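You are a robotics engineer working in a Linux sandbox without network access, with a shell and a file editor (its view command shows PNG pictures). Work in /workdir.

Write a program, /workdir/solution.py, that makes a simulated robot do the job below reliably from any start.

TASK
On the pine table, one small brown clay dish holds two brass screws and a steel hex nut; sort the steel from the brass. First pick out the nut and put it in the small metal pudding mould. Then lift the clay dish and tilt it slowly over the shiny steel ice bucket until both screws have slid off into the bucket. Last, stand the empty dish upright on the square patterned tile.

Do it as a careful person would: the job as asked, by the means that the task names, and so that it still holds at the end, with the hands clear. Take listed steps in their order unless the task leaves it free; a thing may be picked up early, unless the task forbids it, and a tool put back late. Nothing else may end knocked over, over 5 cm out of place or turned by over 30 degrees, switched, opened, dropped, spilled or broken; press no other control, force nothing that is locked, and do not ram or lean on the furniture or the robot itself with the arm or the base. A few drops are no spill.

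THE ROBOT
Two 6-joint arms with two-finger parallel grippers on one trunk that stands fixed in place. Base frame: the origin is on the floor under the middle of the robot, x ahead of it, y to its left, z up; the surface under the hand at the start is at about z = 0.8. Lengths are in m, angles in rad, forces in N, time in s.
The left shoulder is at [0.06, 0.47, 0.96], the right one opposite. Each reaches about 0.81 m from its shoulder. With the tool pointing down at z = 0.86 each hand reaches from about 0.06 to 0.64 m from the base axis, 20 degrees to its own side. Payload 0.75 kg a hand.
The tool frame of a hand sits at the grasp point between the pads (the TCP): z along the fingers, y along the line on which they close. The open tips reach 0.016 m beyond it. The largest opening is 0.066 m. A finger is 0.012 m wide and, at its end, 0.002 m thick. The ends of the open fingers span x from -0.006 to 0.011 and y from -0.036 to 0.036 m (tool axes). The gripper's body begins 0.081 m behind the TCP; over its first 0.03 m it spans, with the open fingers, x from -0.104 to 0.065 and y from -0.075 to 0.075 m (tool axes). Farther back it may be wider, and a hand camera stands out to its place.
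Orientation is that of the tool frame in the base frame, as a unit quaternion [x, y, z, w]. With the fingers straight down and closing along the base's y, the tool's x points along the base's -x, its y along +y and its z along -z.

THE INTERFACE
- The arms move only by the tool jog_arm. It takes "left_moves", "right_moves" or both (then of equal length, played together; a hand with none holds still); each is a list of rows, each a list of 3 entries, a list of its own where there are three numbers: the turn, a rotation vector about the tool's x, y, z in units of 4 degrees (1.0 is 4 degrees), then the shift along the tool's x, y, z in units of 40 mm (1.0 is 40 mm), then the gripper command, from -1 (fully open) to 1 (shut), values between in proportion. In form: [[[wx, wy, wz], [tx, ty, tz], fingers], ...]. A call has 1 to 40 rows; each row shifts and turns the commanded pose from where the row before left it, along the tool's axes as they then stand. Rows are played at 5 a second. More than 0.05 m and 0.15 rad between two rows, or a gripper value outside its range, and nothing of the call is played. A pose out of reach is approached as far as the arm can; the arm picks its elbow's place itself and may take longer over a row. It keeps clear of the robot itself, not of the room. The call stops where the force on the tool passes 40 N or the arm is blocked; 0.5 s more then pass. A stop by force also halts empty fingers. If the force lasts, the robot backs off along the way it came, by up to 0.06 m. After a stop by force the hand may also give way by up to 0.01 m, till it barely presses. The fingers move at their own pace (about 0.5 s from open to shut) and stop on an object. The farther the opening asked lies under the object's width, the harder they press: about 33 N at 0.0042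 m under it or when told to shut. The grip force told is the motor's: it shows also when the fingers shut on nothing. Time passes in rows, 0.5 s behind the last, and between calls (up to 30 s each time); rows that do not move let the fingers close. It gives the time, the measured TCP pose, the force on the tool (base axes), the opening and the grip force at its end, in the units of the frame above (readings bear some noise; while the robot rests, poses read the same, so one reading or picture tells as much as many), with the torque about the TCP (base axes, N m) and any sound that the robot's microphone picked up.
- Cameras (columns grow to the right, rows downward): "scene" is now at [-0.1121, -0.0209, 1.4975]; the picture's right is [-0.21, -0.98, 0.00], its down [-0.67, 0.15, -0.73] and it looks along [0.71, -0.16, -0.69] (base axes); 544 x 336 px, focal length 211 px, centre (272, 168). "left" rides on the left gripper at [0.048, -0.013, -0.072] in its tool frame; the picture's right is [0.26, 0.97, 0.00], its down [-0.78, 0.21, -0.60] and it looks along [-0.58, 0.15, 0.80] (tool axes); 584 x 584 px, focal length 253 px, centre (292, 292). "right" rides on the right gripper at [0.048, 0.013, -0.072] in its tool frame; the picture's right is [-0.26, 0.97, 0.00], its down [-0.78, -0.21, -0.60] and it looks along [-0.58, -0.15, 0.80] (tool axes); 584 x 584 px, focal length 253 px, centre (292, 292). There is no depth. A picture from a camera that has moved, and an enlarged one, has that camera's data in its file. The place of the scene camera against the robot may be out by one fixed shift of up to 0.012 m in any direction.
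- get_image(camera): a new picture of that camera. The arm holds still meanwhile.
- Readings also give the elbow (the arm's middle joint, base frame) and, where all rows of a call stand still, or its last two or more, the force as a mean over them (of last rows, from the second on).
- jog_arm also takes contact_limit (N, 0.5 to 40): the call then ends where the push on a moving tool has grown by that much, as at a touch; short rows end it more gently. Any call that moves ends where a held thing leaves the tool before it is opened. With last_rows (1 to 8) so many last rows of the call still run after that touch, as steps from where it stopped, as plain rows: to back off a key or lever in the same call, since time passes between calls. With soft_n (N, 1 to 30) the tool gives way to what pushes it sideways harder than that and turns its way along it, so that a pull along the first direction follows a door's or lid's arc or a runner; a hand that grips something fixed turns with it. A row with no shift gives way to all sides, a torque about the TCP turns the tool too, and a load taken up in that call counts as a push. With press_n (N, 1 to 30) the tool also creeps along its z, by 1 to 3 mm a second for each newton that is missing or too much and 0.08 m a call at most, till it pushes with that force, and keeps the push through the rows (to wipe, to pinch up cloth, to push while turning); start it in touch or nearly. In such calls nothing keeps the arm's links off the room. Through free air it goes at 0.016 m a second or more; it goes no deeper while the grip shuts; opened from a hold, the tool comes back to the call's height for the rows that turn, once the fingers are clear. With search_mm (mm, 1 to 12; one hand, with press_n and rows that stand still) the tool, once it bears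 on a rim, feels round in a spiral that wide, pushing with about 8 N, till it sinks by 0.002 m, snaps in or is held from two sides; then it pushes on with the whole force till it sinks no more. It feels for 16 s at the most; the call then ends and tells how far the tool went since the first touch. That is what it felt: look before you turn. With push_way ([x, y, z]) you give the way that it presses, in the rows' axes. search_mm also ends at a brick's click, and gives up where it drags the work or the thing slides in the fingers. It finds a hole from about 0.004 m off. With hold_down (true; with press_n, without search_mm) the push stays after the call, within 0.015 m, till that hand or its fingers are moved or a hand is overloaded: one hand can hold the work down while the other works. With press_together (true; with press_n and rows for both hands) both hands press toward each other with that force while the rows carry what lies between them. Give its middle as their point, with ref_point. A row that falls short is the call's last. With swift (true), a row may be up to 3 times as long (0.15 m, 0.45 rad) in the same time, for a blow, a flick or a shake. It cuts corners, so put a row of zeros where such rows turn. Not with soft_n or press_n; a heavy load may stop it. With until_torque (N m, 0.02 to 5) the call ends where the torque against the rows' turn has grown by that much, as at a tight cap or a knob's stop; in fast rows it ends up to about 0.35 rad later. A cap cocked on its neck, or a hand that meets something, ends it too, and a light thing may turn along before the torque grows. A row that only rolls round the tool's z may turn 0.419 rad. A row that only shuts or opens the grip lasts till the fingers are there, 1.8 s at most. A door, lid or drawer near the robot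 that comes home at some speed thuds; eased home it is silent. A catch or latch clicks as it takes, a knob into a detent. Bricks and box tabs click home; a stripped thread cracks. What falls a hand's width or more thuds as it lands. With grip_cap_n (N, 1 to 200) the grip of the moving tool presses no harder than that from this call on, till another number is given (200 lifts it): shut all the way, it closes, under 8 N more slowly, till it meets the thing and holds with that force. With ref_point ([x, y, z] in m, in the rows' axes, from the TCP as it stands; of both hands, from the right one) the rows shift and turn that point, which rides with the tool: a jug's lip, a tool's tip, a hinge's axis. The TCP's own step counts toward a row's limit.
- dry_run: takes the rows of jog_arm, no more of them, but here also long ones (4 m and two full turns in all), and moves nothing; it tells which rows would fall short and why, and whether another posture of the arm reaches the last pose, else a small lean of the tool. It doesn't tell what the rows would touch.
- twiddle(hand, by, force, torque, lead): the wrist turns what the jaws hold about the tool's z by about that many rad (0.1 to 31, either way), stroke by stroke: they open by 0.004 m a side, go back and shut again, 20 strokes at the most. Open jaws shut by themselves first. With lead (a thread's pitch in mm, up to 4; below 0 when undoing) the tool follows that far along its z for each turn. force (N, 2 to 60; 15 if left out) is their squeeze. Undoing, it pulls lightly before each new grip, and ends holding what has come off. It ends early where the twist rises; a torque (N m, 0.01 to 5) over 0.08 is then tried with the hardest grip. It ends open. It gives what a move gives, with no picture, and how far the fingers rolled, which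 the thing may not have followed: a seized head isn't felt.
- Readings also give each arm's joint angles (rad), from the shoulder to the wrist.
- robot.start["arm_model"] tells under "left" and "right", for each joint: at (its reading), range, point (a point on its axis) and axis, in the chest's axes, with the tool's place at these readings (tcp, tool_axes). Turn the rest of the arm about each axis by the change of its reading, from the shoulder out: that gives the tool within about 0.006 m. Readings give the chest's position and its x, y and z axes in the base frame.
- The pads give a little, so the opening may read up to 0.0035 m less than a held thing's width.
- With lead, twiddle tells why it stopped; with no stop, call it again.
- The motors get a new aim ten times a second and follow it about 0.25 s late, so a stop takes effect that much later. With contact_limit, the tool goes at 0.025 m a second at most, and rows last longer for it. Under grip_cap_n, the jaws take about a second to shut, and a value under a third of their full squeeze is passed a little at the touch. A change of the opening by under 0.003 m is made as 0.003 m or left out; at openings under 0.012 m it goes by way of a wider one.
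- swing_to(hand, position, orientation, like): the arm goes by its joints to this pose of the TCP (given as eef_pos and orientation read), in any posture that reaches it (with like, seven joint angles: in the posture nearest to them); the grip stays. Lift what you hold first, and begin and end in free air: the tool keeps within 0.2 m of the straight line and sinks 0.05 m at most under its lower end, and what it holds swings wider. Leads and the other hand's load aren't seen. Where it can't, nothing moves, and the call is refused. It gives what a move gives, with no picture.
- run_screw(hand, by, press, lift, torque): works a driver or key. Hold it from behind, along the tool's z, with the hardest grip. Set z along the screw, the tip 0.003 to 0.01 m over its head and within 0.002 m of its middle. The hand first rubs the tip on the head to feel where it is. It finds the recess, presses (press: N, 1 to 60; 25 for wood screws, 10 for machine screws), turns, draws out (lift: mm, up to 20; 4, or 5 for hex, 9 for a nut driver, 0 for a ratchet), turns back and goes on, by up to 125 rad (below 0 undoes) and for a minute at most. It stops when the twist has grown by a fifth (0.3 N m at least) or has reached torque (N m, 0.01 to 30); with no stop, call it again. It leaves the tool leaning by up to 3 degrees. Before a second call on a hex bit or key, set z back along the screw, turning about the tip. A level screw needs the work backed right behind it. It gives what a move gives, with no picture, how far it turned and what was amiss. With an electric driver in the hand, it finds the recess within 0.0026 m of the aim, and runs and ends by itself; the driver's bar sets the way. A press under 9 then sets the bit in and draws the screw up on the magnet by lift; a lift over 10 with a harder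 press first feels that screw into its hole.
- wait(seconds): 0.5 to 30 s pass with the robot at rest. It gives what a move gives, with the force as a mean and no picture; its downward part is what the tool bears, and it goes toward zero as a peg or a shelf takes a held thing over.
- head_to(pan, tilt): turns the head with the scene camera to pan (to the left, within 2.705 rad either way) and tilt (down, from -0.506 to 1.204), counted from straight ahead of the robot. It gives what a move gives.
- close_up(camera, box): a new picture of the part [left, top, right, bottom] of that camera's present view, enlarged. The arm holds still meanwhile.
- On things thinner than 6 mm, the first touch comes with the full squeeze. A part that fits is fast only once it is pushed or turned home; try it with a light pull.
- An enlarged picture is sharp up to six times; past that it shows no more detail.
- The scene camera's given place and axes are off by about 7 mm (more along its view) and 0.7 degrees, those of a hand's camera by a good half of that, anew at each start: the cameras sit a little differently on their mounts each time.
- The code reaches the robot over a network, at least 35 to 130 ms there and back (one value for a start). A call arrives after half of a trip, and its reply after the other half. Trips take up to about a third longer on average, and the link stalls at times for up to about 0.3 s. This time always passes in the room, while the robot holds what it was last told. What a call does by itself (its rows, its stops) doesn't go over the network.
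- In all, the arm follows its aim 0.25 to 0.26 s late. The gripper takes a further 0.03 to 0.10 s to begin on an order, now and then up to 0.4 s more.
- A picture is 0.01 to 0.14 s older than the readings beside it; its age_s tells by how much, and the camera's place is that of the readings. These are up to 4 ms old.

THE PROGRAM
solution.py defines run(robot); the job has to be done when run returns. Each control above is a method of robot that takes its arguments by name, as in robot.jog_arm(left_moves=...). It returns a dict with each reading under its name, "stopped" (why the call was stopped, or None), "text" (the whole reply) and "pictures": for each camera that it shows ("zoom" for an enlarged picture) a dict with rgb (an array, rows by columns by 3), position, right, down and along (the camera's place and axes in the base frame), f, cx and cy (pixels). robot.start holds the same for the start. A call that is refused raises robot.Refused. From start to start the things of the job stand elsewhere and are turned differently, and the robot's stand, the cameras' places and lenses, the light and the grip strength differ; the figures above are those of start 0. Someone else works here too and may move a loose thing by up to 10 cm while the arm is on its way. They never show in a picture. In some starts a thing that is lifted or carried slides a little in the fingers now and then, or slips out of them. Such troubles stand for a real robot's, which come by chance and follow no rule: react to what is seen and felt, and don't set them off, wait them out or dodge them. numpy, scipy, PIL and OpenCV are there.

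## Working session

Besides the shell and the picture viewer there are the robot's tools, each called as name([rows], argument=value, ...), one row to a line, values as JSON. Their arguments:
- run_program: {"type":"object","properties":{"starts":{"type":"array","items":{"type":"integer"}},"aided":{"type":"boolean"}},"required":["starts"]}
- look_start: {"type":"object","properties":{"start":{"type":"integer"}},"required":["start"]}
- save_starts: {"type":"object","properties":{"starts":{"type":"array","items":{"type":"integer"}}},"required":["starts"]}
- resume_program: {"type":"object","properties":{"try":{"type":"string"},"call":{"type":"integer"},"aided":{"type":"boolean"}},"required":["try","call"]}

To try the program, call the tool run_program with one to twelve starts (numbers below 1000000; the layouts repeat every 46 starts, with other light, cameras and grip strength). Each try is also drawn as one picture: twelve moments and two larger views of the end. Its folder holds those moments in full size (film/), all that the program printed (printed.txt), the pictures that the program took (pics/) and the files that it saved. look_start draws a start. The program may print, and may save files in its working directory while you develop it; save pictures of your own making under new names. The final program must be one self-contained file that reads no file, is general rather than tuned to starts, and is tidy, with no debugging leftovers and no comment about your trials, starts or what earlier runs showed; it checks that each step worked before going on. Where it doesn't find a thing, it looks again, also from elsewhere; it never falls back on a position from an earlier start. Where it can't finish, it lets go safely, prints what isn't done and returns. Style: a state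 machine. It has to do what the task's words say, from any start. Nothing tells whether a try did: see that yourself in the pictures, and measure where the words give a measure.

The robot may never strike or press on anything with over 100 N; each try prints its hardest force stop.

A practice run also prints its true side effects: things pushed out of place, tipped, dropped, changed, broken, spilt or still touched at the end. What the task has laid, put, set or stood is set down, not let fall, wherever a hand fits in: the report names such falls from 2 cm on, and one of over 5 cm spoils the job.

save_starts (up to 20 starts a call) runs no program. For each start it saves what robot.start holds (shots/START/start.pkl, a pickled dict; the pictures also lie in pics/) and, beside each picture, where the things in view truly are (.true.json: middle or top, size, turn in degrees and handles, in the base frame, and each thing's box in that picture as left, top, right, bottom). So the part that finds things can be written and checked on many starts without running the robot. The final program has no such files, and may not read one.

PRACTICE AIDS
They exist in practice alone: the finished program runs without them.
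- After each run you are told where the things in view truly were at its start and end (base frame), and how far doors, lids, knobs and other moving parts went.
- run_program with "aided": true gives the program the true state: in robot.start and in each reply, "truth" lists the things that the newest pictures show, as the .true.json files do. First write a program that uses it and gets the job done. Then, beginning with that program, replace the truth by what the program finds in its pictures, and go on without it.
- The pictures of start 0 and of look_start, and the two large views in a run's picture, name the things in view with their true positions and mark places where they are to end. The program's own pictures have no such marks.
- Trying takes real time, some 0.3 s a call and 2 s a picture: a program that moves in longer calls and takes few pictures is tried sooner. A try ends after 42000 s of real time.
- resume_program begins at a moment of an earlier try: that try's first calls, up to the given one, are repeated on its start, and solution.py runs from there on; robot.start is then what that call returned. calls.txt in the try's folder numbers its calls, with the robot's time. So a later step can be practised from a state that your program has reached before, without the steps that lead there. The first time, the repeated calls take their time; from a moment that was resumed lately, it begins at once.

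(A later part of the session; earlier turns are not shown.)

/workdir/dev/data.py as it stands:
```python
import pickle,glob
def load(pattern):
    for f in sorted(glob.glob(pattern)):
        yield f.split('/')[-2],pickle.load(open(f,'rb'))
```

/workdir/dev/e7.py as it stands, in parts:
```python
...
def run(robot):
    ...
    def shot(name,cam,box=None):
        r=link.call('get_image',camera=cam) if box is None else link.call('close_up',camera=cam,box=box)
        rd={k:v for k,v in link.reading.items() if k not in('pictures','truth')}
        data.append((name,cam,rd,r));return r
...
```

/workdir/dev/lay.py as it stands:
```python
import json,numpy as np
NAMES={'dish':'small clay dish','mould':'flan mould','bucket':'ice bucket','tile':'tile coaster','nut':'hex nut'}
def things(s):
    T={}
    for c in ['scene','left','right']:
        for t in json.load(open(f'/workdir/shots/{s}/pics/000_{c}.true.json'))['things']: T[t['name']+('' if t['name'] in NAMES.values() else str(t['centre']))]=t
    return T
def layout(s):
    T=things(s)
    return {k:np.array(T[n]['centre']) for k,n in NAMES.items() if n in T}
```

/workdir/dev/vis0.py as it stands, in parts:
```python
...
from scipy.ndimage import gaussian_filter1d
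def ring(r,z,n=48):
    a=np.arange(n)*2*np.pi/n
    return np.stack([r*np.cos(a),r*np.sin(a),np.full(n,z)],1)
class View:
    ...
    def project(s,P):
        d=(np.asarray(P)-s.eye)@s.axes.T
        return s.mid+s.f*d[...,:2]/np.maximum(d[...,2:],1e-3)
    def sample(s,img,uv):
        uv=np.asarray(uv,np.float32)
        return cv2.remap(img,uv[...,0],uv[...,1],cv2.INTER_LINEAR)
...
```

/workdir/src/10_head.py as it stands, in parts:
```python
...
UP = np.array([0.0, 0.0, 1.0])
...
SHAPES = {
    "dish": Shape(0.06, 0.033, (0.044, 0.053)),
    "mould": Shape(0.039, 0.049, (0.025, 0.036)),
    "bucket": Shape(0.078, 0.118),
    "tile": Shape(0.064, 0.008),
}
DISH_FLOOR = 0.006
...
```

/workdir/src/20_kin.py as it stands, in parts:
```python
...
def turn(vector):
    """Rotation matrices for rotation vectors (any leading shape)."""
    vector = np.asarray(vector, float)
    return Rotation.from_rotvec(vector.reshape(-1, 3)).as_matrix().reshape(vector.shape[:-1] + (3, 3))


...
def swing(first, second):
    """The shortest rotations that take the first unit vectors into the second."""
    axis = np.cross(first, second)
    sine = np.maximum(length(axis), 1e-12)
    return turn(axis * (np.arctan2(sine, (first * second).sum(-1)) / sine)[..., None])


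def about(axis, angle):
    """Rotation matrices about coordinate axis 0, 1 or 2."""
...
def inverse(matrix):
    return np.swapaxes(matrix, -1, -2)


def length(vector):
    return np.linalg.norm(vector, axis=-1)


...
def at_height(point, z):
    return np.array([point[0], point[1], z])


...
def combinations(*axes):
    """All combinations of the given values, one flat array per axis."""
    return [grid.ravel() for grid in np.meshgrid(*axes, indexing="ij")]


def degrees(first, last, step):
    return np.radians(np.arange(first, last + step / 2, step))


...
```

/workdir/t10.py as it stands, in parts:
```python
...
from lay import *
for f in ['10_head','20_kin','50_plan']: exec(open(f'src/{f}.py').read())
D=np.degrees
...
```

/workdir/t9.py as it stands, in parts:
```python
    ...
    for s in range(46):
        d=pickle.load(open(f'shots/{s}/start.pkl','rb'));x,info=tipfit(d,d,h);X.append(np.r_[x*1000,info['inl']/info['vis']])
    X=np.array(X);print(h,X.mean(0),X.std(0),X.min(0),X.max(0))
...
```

View /workdir/v/a.png

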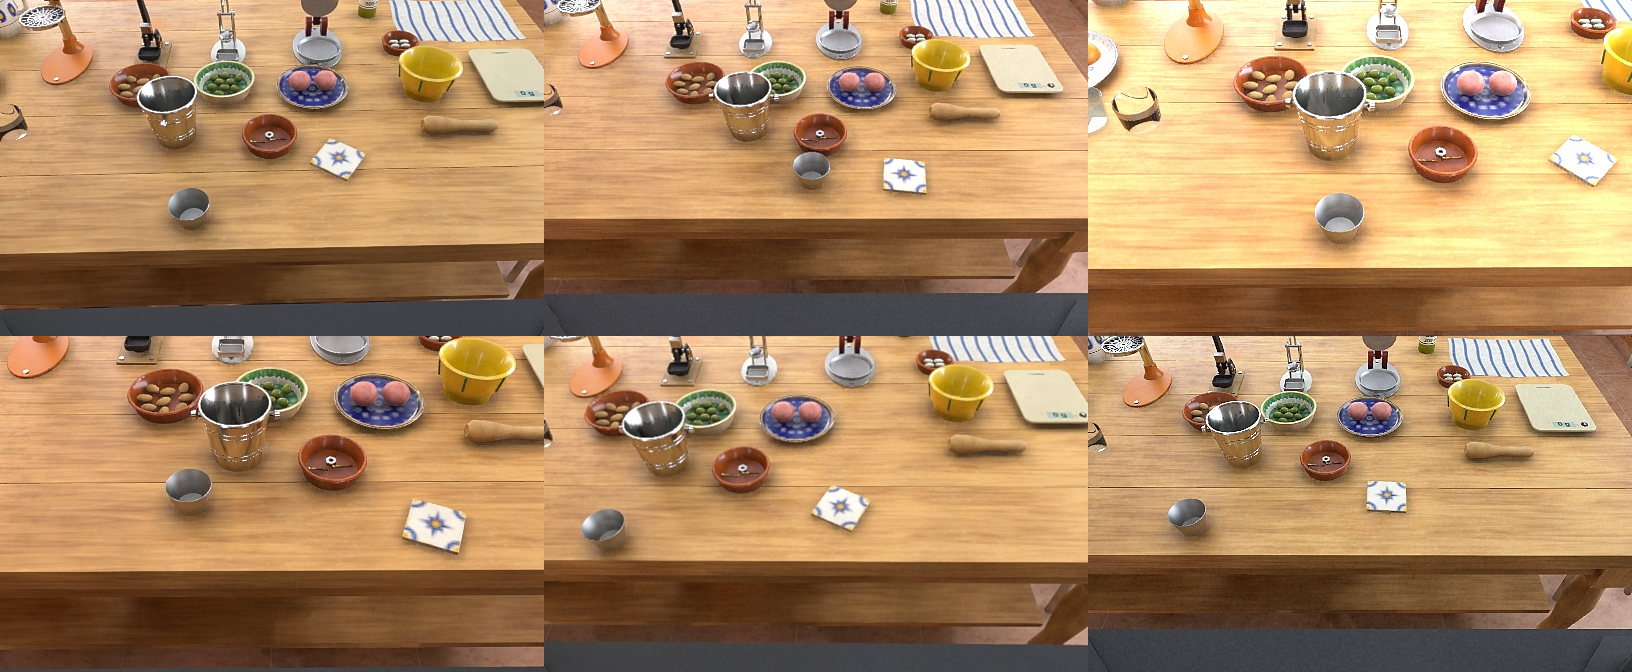

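```bash
cd /workdir; python - <<'E'
import sys;sys.path.insert(0,'dev')
from data import *
import numpy as np,cv2
ims=[]
for n,d in load('runs/011_start*/log.pkl'):
    for name,cam,rd,r in d:
        if (n[9:],name,cam) in [('1','nut0.05','left'),('1','nut0.022','left'),('23','nut0.022','right'),('41','nut0.022','right'),('1','rim0.045','left'),('23','rim0.045','right'),('1','mould0.09','left'),('13','mould0.06','right')]:
            im=cv2.resize(r['pictures'][cam]['rgb'][...,::-1],(440,440),interpolation=cv2.INTER_AREA);cv2.putText(im,f'{n[9:]} {name} {cam}',(3,14),0,.5,(255,0,0));ims.append(im)
cv2.imwrite('v/a.png',np.vstack([np.hstack(ims[i:i+4]) for i in (0,4)]))
E
```

```text
(no output)
```

View /workdir/v/a.png

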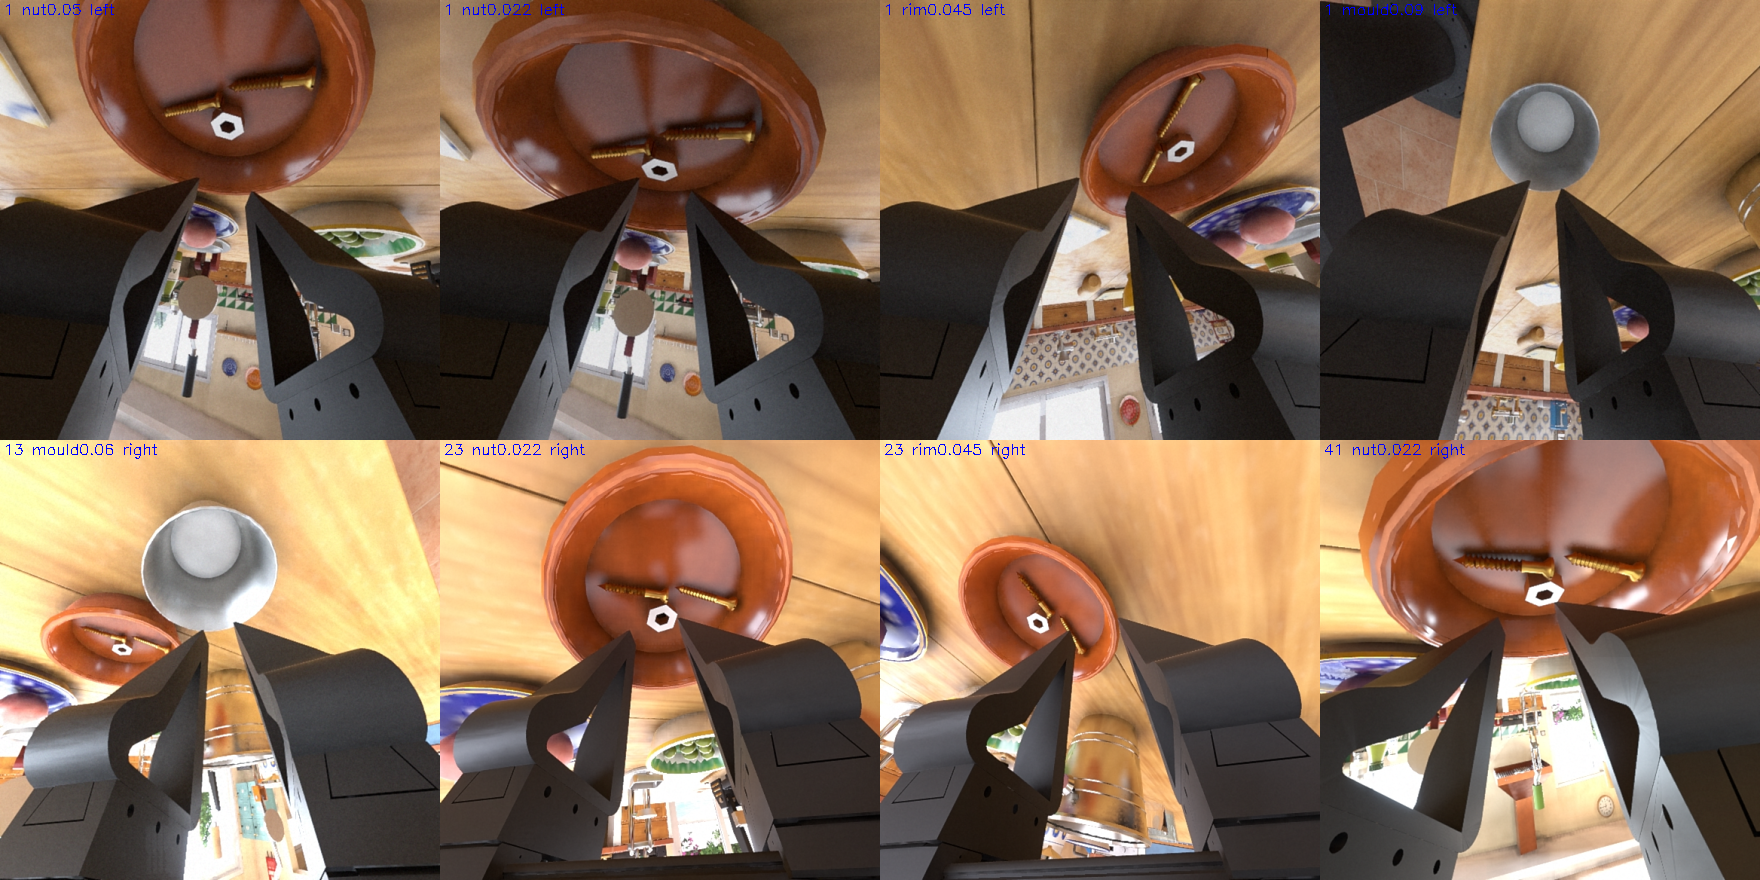

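```bash
cd /workdir; cat > t11.py <<'E'
import sys,pickle;sys.path.insert(0,'dev')
from lay import *
for f in ['10_head','20_kin']: exec(open(f'src/{f}.py').read())
exec(open('dev/vis0.py').read().replace('def ring','def ring_'))
rows={k:[] for k in ['table','dish','mould','bucket','tile']}
for s in range(46):
    d=pickle.load(open(f'shots/{s}/start.pkl','rb'));v=View(d['pictures']['scene']);l=layout(s)
    G=np.log(v.rgb[...,1].astype(np.float32)+6)
    def st(P):
        uv=v.project(P)[None];return [np.median(v.sample(i,uv)) for i in(v.red,v.yellow,G)]
    x,y=combinations(np.arange(.38,.62,.01),np.arange(-.4,.4,.01));rows['table'].append(st(np.stack([x,y,0*x+.8],1)))
    for k,r,z in[('dish',.04,.03),('mould',.02,.049),('bucket',.035,.118),('tile',.033,.008)]:
        rows[k].append(st(at_height(l[k],.8)+np.vstack([ring(r,z),ring(r*.8,z)])))
np.set_printoptions(precision=2,suppress=True,linewidth=200)
T=np.array(rows['table'])
for k,a in rows.items():
    a=np.array(a);print(k);
    for j,n in enumerate(['red','yel','G']):print('  ',n,np.percentile(a[:,j],[0,10,25,50,75,90,100]),'rel',np.percentile((a-T)[:,j],[0,10,25,50,75,90,100]))
E
python t11.py
```

```text
table
   red [0.18 0.21 0.25 0.26 0.29 0.31 0.32] rel [0. 0. 0. 0. 0. 0. 0.]
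   yel [0.32 0.36 0.37 0.4  0.42 0.44 0.48] rel [0. 0. 0. 0. 0. 0. 0.]
   G [4.88 4.96 5.03 5.1  5.14 5.2  5.35] rel [0. 0. 0. 0. 0. 0. 0.]
dish
   red [0.42 0.48 0.52 0.56 0.59 0.61 0.7 ] rel [0.22 0.24 0.26 0.29 0.32 0.36 0.39]
   yel [0.19 0.26 0.31 0.35 0.39 0.45 0.55] rel [-0.14 -0.11 -0.09 -0.06 -0.03  0.06  0.15]
   G [3.98 4.16 4.23 4.3  4.38 4.5  4.67] rel [-0.9  -0.84 -0.82 -0.78 -0.74 -0.7  -0.67]
mould
   red [-0.04 -0.01  0.01  0.03  0.06  0.08  0.11] rel [-0.26 -0.25 -0.24 -0.23 -0.22 -0.2  -0.14]
   yel [-0.06 -0.03 -0.01  0.01  0.04  0.06  0.1 ] rel [-0.41 -0.41 -0.4  -0.39 -0.37 -0.36 -0.33]
   G [4.34 4.53 4.6  4.65 4.74 4.8  4.89] rel [-0.6  -0.55 -0.49 -0.43 -0.37 -0.33 -0.23]
bucket
   red [-0.05 -0.02  0.01  0.03  0.05  0.08  0.11] rel [-0.27 -0.26 -0.25 -0.24 -0.23 -0.2  -0.19]
   yel [-0.03 -0.    0.01  0.04  0.06  0.09  0.13] rel [-0.39 -0.38 -0.37 -0.36 -0.35 -0.34 -0.32]
   G [3.83 4.12 4.21 4.29 4.46 4.53 4.67] rel [-1.31 -0.94 -0.83 -0.79 -0.67 -0.57 -0.48]
tile
   red [-0.02 -0.    0.    0.01  0.03  0.05  0.08] rel [-0.29 -0.27 -0.26 -0.24 -0.24 -0.22 -0.18]
   yel [-0.01 -0.    0.    0.02  0.03  0.05  0.09] rel [-0.43 -0.39 -0.39 -0.38 -0.37 -0.36 -0.33]
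   G [5.1  5.3  5.43 5.49 5.53 5.56 5.56] rel [0.04 0.18 0.36 0.4  0.44 0.46 0.55]
```

```bash
cd /workdir; cat > src/40_vision.py <<'E'


# ---------------------------------------------------------------- seeing

def ramp(value, low, high):
    return np.clip((value - low) / (high - low), 0, 1).astype(np.float32)


class View:
    """A picture with its camera, its colour measures and a mask of what the robot does not hide."""

    def __init__(self, picture):
        self.eye, self.focal = np.array(picture["position"], float), picture["f"]
        self.middle = np.array([picture["cx"], picture["cy"]]) - 0.5
        left, _, right = np.linalg.svd(np.array([picture["right"], picture["down"], picture["along"]]))
        self.axes = left @ right
        self.logs = np.log(cv2.GaussianBlur(picture["rgb"].astype(np.float32), (0, 0), 0.7) + 6)
        red, green, blue = np.moveaxis(self.logs, -1, 0)
        redness, self.yellow = red - green, green - blue
        wood = (redness > 0.05) & (redness < 0.4) & (self.yellow > 0.22) & (self.yellow < 0.65) & (green > 4.4)
        wood_red, wood_light = (np.median(redness[wood]), np.median(green[wood])) if wood.any() else (0.26, 5.1)
        self.light = green - np.float32(wood_light)
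        self.clay = ramp(redness - wood_red, 0.04, 0.24)
        self.grey = 1 - ramp(np.hypot(redness - 0.03, self.yellow - 0.02), 0.12, 0.36)
        self.white = self.grey * ramp(self.light, -0.45, -0.05)
        self.blue = ramp(blue - red, 0.0, 0.25)
        self.brass = ramp(self.yellow - redness, 0.15, 0.45) * ramp(redness - wood_red, 0.42, 0.27)
        self.seen = np.ones(green.shape, np.float32)

    def project(self, points):
        local = (points - self.eye) @ self.axes.T
        return np.clip(self.middle + self.focal * local[..., :2] / np.maximum(local[..., 2:], 0.004), -4000, 4000)

    def sample(self, image, pixels):
        """The image's values at these pixels, zero outside it."""
        flat = pixels.reshape(-1, 2).astype(np.float32)
        padded = np.pad(flat, ((0, -len(flat) % 1024), (0, 0))).reshape(-1, 1024, 2)
        return cv2.remap(image, padded, None, cv2.INTER_LINEAR).ravel()[:len(flat)].reshape(pixels.shape[:-1])

    def mean(self, image, pixels):
        """The mean over the visible pixels of each row, and the share of them that is visible."""
        weight = self.sample(self.seen, pixels)
        return (self.sample(image, pixels) * weight).sum(-1) / (weight.sum(-1) + 1e-3), weight.mean(-1)

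    def hide(self, points):
        cv2.fillConvexPoly(self.seen, cv2.convexHull(self.project(points).astype(np.int32)), 0)


def outline(view, points):
    """Stations on the outline of a convex body: the two points that each lies between, its share, its normal."""
    pixels = view.project(points)
    first = cv2.convexHull(pixels.astype(np.float32), returnPoints=False).ravel()
    second = np.roll(first, -1)
    sides = pixels[second] - pixels[first]
    ends = np.r_[0, np.cumsum(np.minimum(length(sides), 300) + 1e-6)]
    along = np.linspace(0, ends[-1], int(np.clip(ends[-1] / 5, 24, 300)), endpoint=False)
    side = np.searchsorted(ends, along, "right") - 1
    normals = sides[side] @ [[0, -1], [1, 0]] / (length(sides[side])[:, None] + 1e-9)
    return first[side], second[side], ((along - ends[side]) / np.diff(ends)[side])[:, None], normals


def find_edges(view, image, pixels, normals, span):
    """Where the image falls most steeply along each normal, whether it does, and whether that place is in view."""
    steps = np.arange(-span - 3, span + 3.01, 0.5)
    probes = pixels[:, None] + steps[:, None] * normals[:, None]
    visible = cv2.erode((view.sample(view.seen, probes) > 0.99).astype(np.uint8), np.ones((1, 11), np.uint8)) > 0
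    fall = (-2 * gaussian_filter1d(view.sample(image, probes), 2.0, order=1) * visible)[:, 6:-6]
    steps = steps[6:-6]
    best = np.clip(np.argmax(fall * np.exp(-0.5 * (steps / span) ** 2), 1), 1, len(steps) - 2)
    before, peak, after = (fall[np.arange(len(best)), best + shift] for shift in (-1, 0, 1))
    found = (peak > 0.04) & (before > 0) & (after > 0) & (before + after < 2 * peak)
    offset = steps[best] + 0.25 * np.clip((before - after) / np.minimum(before - 2 * peak + after, -1e-9), -2, 2)
    return pixels + offset[:, None] * normals, found, visible[:, visible.shape[1] // 2]


def fit_outlines(view, bodies, images, start, spread, spans):
    """Moves a model till the outlines of bodies(state) lie on edges of the images.

    Returns the state and the share of the first body's visible outline that then lies on an edge.
    """
    state, spread = np.array(start, float), np.array(spread)
    for span in spans:
        matches, visible = [], []
        for points, image in zip(bodies(state), images):
            first, second, share, normals = outline(view, points)
            pixels = view.project(points[first] * (1 - share) + points[second] * share)
            edges, found, in_view = find_edges(view, image, pixels, normals, span)
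            matches.append((first[found], second[found], share[found], normals[found], edges[found]))
            visible.append(in_view.sum())

        def misses(trial):
            return np.concatenate([((view.project(points[i] * (1 - w) + points[j] * w) - edges) * normals).sum(1)
                                   for points, (i, j, w, normals, edges) in zip(bodies(trial), matches)])

        for _ in range(4):
            miss = misses(state)
            slopes = np.stack([(misses(state + 1e-3 * step) - miss) / 1e-3 for step in np.diag(spread)], 1)
            weights = 0.25 / (1 + (miss / max(1.0, span / 3)) ** 2) ** 2
            state -= spread * np.linalg.solve(slopes.T @ (slopes * weights[:, None]) + np.eye(len(state)),
                                              slopes.T @ (weights * miss) + (state - start) / spread)
    return state, (np.abs(misses(state)[:len(matches[0][0])]) < 2).sum() / max(visible[0], 16)


def likeness(view, body, image, places):
    """How well the body's silhouette, at each place, is filled and not exceeded by the image."""
    pixels = view.project(places[:, None] + body)
    directions = ring(1.0, 0.0, 16)[:, :2]
    border = np.take_along_axis(pixels, np.argmax(pixels @ directions.T, 1)[..., None], 1)
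    centre = border.mean(1, keepdims=True)
    inside, inside_seen = view.mean(image, np.hstack([centre + (border - centre) * k for k in (0.3, 0.65, 0.88)]))
    outside, outside_seen = view.mean(image, np.hstack([centre + (border - centre) * k for k in (1.12, 1.25)]))
    return (inside - outside) * ramp(np.minimum(inside_seen, outside_seen), 0.1, 0.35)


def places_round(centre, radius, step, heights=(0.0,)):
    offsets = np.stack(combinations(*[np.arange(-radius, radius + step / 2, step)] * 2, heights), -1)
    return centre + offsets[length(offsets[:, :2]) <= radius]


def silhouette(kind, count=48):
    """Points whose hull is what shows of a thing in its telling colour."""
    rings = {"dish": [(0.0512, 0.0), (0.0602, 0.0285), (0.0575, 0.033)], "mould": [(0.0375, 0.049)],
             "bucket": [(0.056, 0.118)], "tile": [(0.046, 0.008)]}[kind]
    return np.vstack([ring(radius, z, count) for radius, z in rings])


def telling_image(view, kind):
    return {"dish": view.clay, "tile": np.maximum(view.white, view.blue)}.get(kind, view.grey)


def score(view, kind, places):
    """How much the picture looks as if a thing of this kind stood at each place (at best about 1)."""
    def around(image, radii):
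        spots = np.vstack([ring(radius, SHAPES[kind].height, 12) for radius in radii])
        return view.mean(image, view.project(places[:, None] + spots))[0]

    value = likeness(view, silhouette(kind, 16), telling_image(view, kind), places)
    if kind == "tile":
        value *= ramp(around(view.blue, [0.011, 0.015]), 0.0, 0.3) * ramp(around(view.white, [0.028, 0.034]), 0.2, 0.6)
    if kind == "mould":
        value *= 1 - ramp(around(view.blue, [0.011, 0.015]), 0.15, 0.6)
    if kind == "bucket":
        value *= ramp(around(ramp(view.light, -0.4, -0.9), [0.015, 0.03, 0.04]), 0.0, 0.3)
    return value


@dataclass
class Sighting:
    place: np.ndarray
    level: np.ndarray
    quality: float


def tilted(state):
    return turn([state[3], state[4], 0.0])


def refine(view, kind, place, near, level=np.eye(3)):
    """Fits a thing's outline.  From near by, its height and lean in the arm's own reckoning are fitted too."""
    bodies, images = [silhouette(kind)], [telling_image(view, kind)]
    if kind == "tile":
        bodies = [np.array([[x, y, 0.008] for x in (-0.045, 0.045) for y in (-0.045, 0.045)])]
        turns = degrees(0, 85, 5)
        corners = view.project(place + 0.85 * bodies[0] @ inverse(about(2, turns)) + 0.0012 * UP)
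        level = about(2, turns[np.argmax(view.mean(view.grey + view.blue + view.brass, corners)[0])])
    if near and kind == "dish":
        bodies, images = bodies + [ring(0.046, DISH_FLOOR)], images + [-view.yellow]
    spread = [0.02, 0.02, *([0.01, 0.05, 0.05] if near else [1e-5] * 3), 0.1 if kind == "tile" else 1e-5]
    state, quality = fit_outlines(view, lambda s: [s[:3] + body @ (turn(s[3:]) @ level).T for body in bodies], images,
                                  np.r_[place, 0, 0, 0], spread, (24, 16, 10, 6, 4, 3) if near else (8, 5, 3))
    return Sighting(state[:3], swing(UP, turn(state[3:]) @ level[:, 2]), quality)
E
cat > dev/ld.py <<'E'
import sys,time,pickle;sys.path.insert(0,'/workdir/dev')
from lay import *
from data import *
for f in ['10_head','20_kin','30_arm','40_vision','50_plan']: exec(open(f'/workdir/src/{f}.py').read())
np.set_printoptions(precision=3,suppress=True,linewidth=200)
def true(r,k):
    t=[t for t in r['truth'] if t['name']==NAMES[k]]
    return at_height(t[0]['centre'],0.8) if t else None
def pic(r): return list(r['pictures'].values())[0]
E
cat > t12.py <<'E'
exec(open('dev/ld.py').read())
x,y=combinations(np.arange(.24,.76,.006),np.arange(-.56,.56,.006));G=np.stack([x,y,0*x+.8],1)
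for n,d in load('runs/011_start*/log.pkl'):
    D={name:r for name,cam,rd,r in d};v=View(pic(D['wide']));o=n[9:];t0=time.time()
    for k in SHAPES:
        s=score(v,k,G);t=true(D['full'],k);near=length(G-t)<0.045;b=G[np.argmax(np.where(near,s,-9))];w=G[np.argmax(np.where(near,-9,s))]
        z=refine(View(pic(D[k])),k,b,False);z2=refine(v,k,b,False)
        o+=' | %s %.2f/%.2f(%.2f,%.2f) e%s q%.2f %s q%.2f'%(k[0],s[near].max(),s[~near].max(),*w[:2],((z.place-t)[:2]*1000).round().astype(int),z.quality,((z2.place-z.place)[:2]*1000).round().astype(int),z2.quality)
    print(o)
print(time.time()-t0)
E
python t12.py
```

```text
1 | d 0.90/0.42(0.24,-0.48) e[-12  -5] q1.00 [-1  0] q1.00 | m 0.95/0.45(0.68,-0.54) e[-13 -10] q1.00 [-1  1] q1.00 | b 0.65/0.44(0.56,0.21) e[-15   0] q0.33 [-4  2] q0.46 | t 0.71/0.12(0.71,0.30) e[-9 -6] q0.74 [1 0] q0.79
13 | d 0.85/0.46(0.28,0.47) e[3 7] q0.80 [-1  0] q0.87 | m 0.94/0.43(0.73,-0.48) e[2 6] q0.73 [0 0] q1.00 | b 0.62/0.52(0.41,0.00) e[-3  5] q0.31 [-1  1] q0.38 | t 0.81/0.06(0.73,-0.16) e[3 8] q0.73 [1 0] q0.86
23 | d 0.78/0.56(0.75,0.17) e[-13  14] q0.97 [-1  0] q1.00 | m 0.97/0.68(0.56,0.48) e[-12   9] q1.00 [0 0] q1.00 | b 0.70/0.43(0.53,0.07) e[-20   8] q0.36 [-1  2] q0.46 | t 0.79/0.24(0.76,-0.24) e[-13  19] q0.51 [0 0] q0.83
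27 | d 0.89/0.44(0.28,0.35) e[ 4 17] q0.60 [-1  1] q1.00 | m 0.97/0.47(0.39,-0.24) e[ 1 18] q0.82 [0 0] q1.00 | b 0.68/0.46(0.62,0.09) e[-5 20] q0.27 [1 0] q0.44 | t 0.84/0.08(0.42,-0.24) e[ 3 18] q0.57 [1 0] q0.82
34 | d 0.86/0.51(0.26,-0.45) e[ -3 -11] q1.00 [-1  0] q1.00 | m 0.95/0.42(0.44,-0.06) e[ -1 -13] q1.00 [0 1] q1.00 | b 0.61/0.53(0.58,0.30) e[-11 -11] q0.34 [-1  0] q0.41 | t 0.73/0.07(0.74,0.43) e[-3 -9] q0.69 [1 1] q0.84
37 | d 0.90/0.42(0.29,0.53) e[ 2 23] q0.89 [0 0] q0.96 | m 0.89/0.43(0.72,-0.47) e[ 3 24] q0.66 [-1 -2] q1.00 | b 0.50/0.47(0.65,0.32) e[-4 25] q0.34 [7 9] q0.44 | t 0.81/0.34(0.51,-0.04) e[ 1 23] q0.68 [1 0] q0.89
41 | d 0.88/0.50(0.24,-0.45) e[  9 -18] q0.53 [1 0] q1.00 | m 0.95/0.48(0.49,-0.24) e[ 13 -15] q1.00 [0 0] q1.00 | b 0.64/0.43(0.60,0.14) e[  7 -14] q0.32 [0 1] q0.46 | t 0.73/0.12(0.57,-0.28) e[  6 -20] q0.70 [1 0] q0.86
7 | d 0.90/0.62(0.25,-0.43) e[26 17] q0.54 [-5 -2] q1.00 | m 0.93/0.47(0.38,0.27) e[17 17] q0.51 [-1 -1] q0.71 | b 0.57/0.53(0.60,0.15) e[16 14] q0.38 [-1  1] q0.41 | t 0.70/0.27(0.53,-0.29) e[22 13] q0.59 [0 1] q0.87
0.7583003044128418
```

```bash
cd /workdir; cat > t13.py <<'E'
exec(open('dev/ld.py').read())
rows=[]
for n,d in list(load('runs/011_start*/log.pkl'))[:8]:
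    D={name:r for name,cam,rd,r in d};p=pic(D['bucket']);v=View(p)
    g=lambda a:cv2.cvtColor((np.clip(a,0,1)*255).astype(np.uint8),cv2.COLOR_GRAY2BGR)
    rows.append(cv2.resize(np.vstack([p['rgb'][...,::-1],g(v.grey),g((v.light+2)/2.5)])[:,110:430],None,fx=.7,fy=.7,interpolation=cv2.INTER_AREA))
cv2.imwrite('v/a.png',np.hstack(rows))
E
python t13.py
```

```text
(no output)
```

View /workdir/v/a.png

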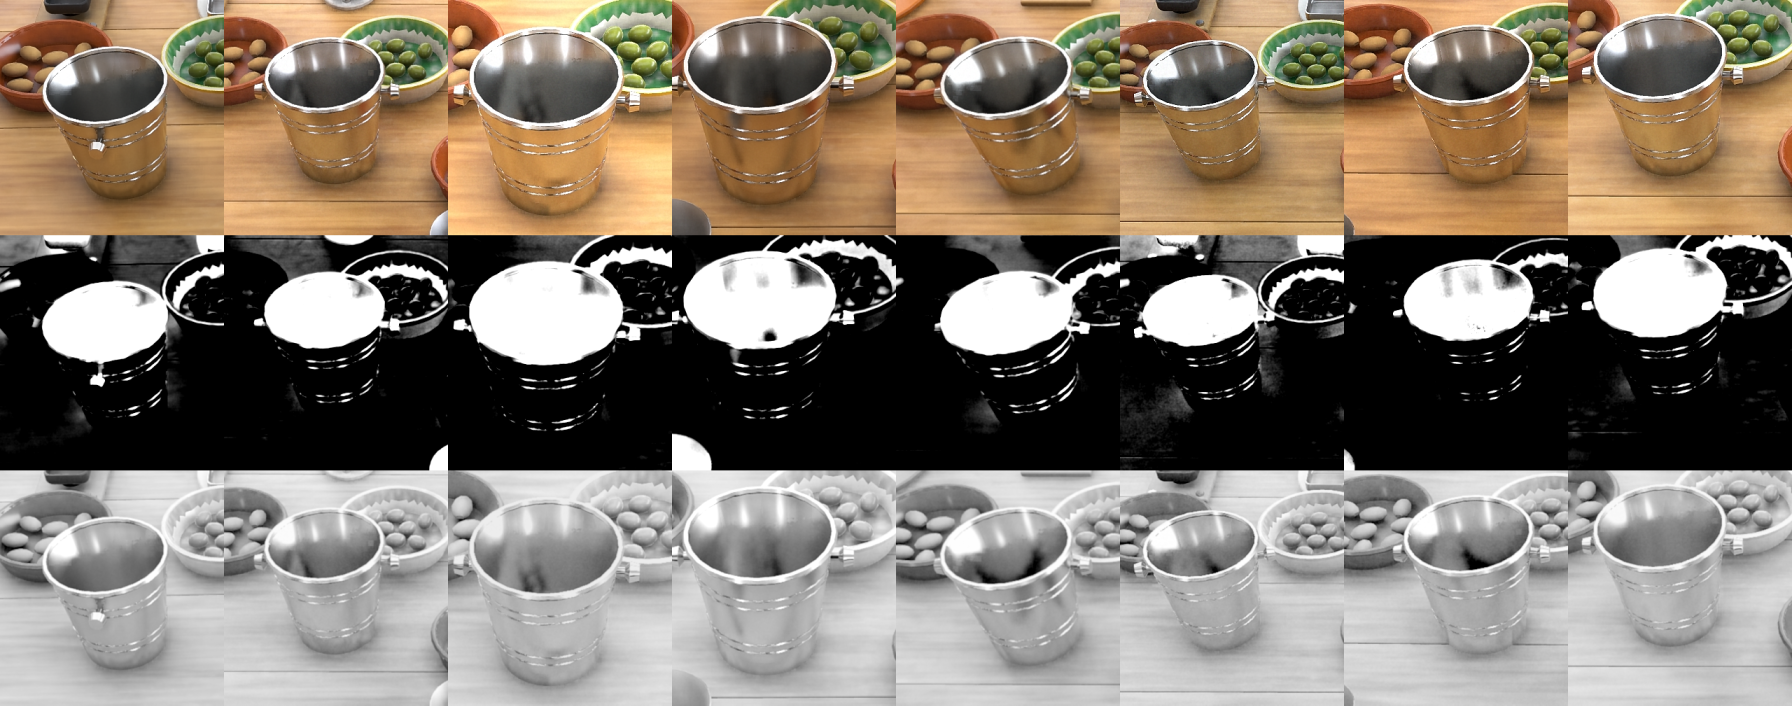

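```bash
cd /workdir; cat > t13.py <<'E'
exec(open('dev/ld.py').read())
x,y=combinations(np.arange(.24,.76,.006),np.arange(-.56,.56,.006));G=np.stack([x,y,0*x+.8],1)
for n,d in load('runs/011_start*/log.pkl'):
    D={name:r for name,cam,rd,r in d};v=View(pic(D['wide']));o=n[9:];es=[]
    for k in ['dish','mould','bucket']:
        t=true(D['full'],k);g=G[length(G-t)<0.045];b=g[np.argmax(score(v,k,g))];z=View(pic(D[k]));S=silhouette(k)
        s,q=fit_outlines(z,lambda s:[np.r_[s[:2],.8]+S*[s[2],s[2],1]],[telling_image(z,k)],[*b[:2],1],[.02,.02,.1],(20,14,8,5,3))
        o+=' | %s scale %.3f q%.2f e%s'%(k,s[2],q,((s[:2]-t[:2])*1000).round())
    print(o)
E
python t13.py
```

```text
1 | dish scale 1.005 q1.00 e[-12.  -5.] | mould scale 1.007 q1.00 e[-13. -10.] | bucket scale 1.111 q0.86 e[-17.  -7.]
13 | dish scale 1.015 q0.87 e[3. 8.] | mould scale 1.025 q1.00 e[3. 7.] | bucket scale 1.140 q0.78 e[5. 8.]
23 | dish scale 1.001 q0.97 e[-13.  14.] | mould scale 1.007 q1.00 e[-11.   9.] | bucket scale 1.122 q0.76 e[-13.  11.]
27 | dish scale 1.019 q1.00 e[ 3. 18.] | mould scale 1.016 q1.00 e[ 1. 18.] | bucket scale 1.111 q0.74 e[ 6. 19.]
34 | dish scale 1.005 q1.00 e[ -2. -11.] | mould scale 1.009 q1.00 e[ -1. -13.] | bucket scale 1.131 q0.86 e[ -2. -13.]
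37 | dish scale 1.018 q1.00 e[ 3. 23.] | mould scale 1.030 q1.00 e[ 2. 22.] | bucket scale 1.153 q0.78 e[ 5. 23.]
41 | dish scale 1.026 q1.00 e[ 11. -18.] | mould scale 1.016 q1.00 e[ 13. -15.] | bucket scale 1.118 q0.72 e[ 16. -17.]
7 | dish scale 1.039 q1.00 e[24. 15.] | mould scale 1.042 q1.00 e[19. 18.] | bucket scale 1.177 q0.67 e[27. 17.]
```

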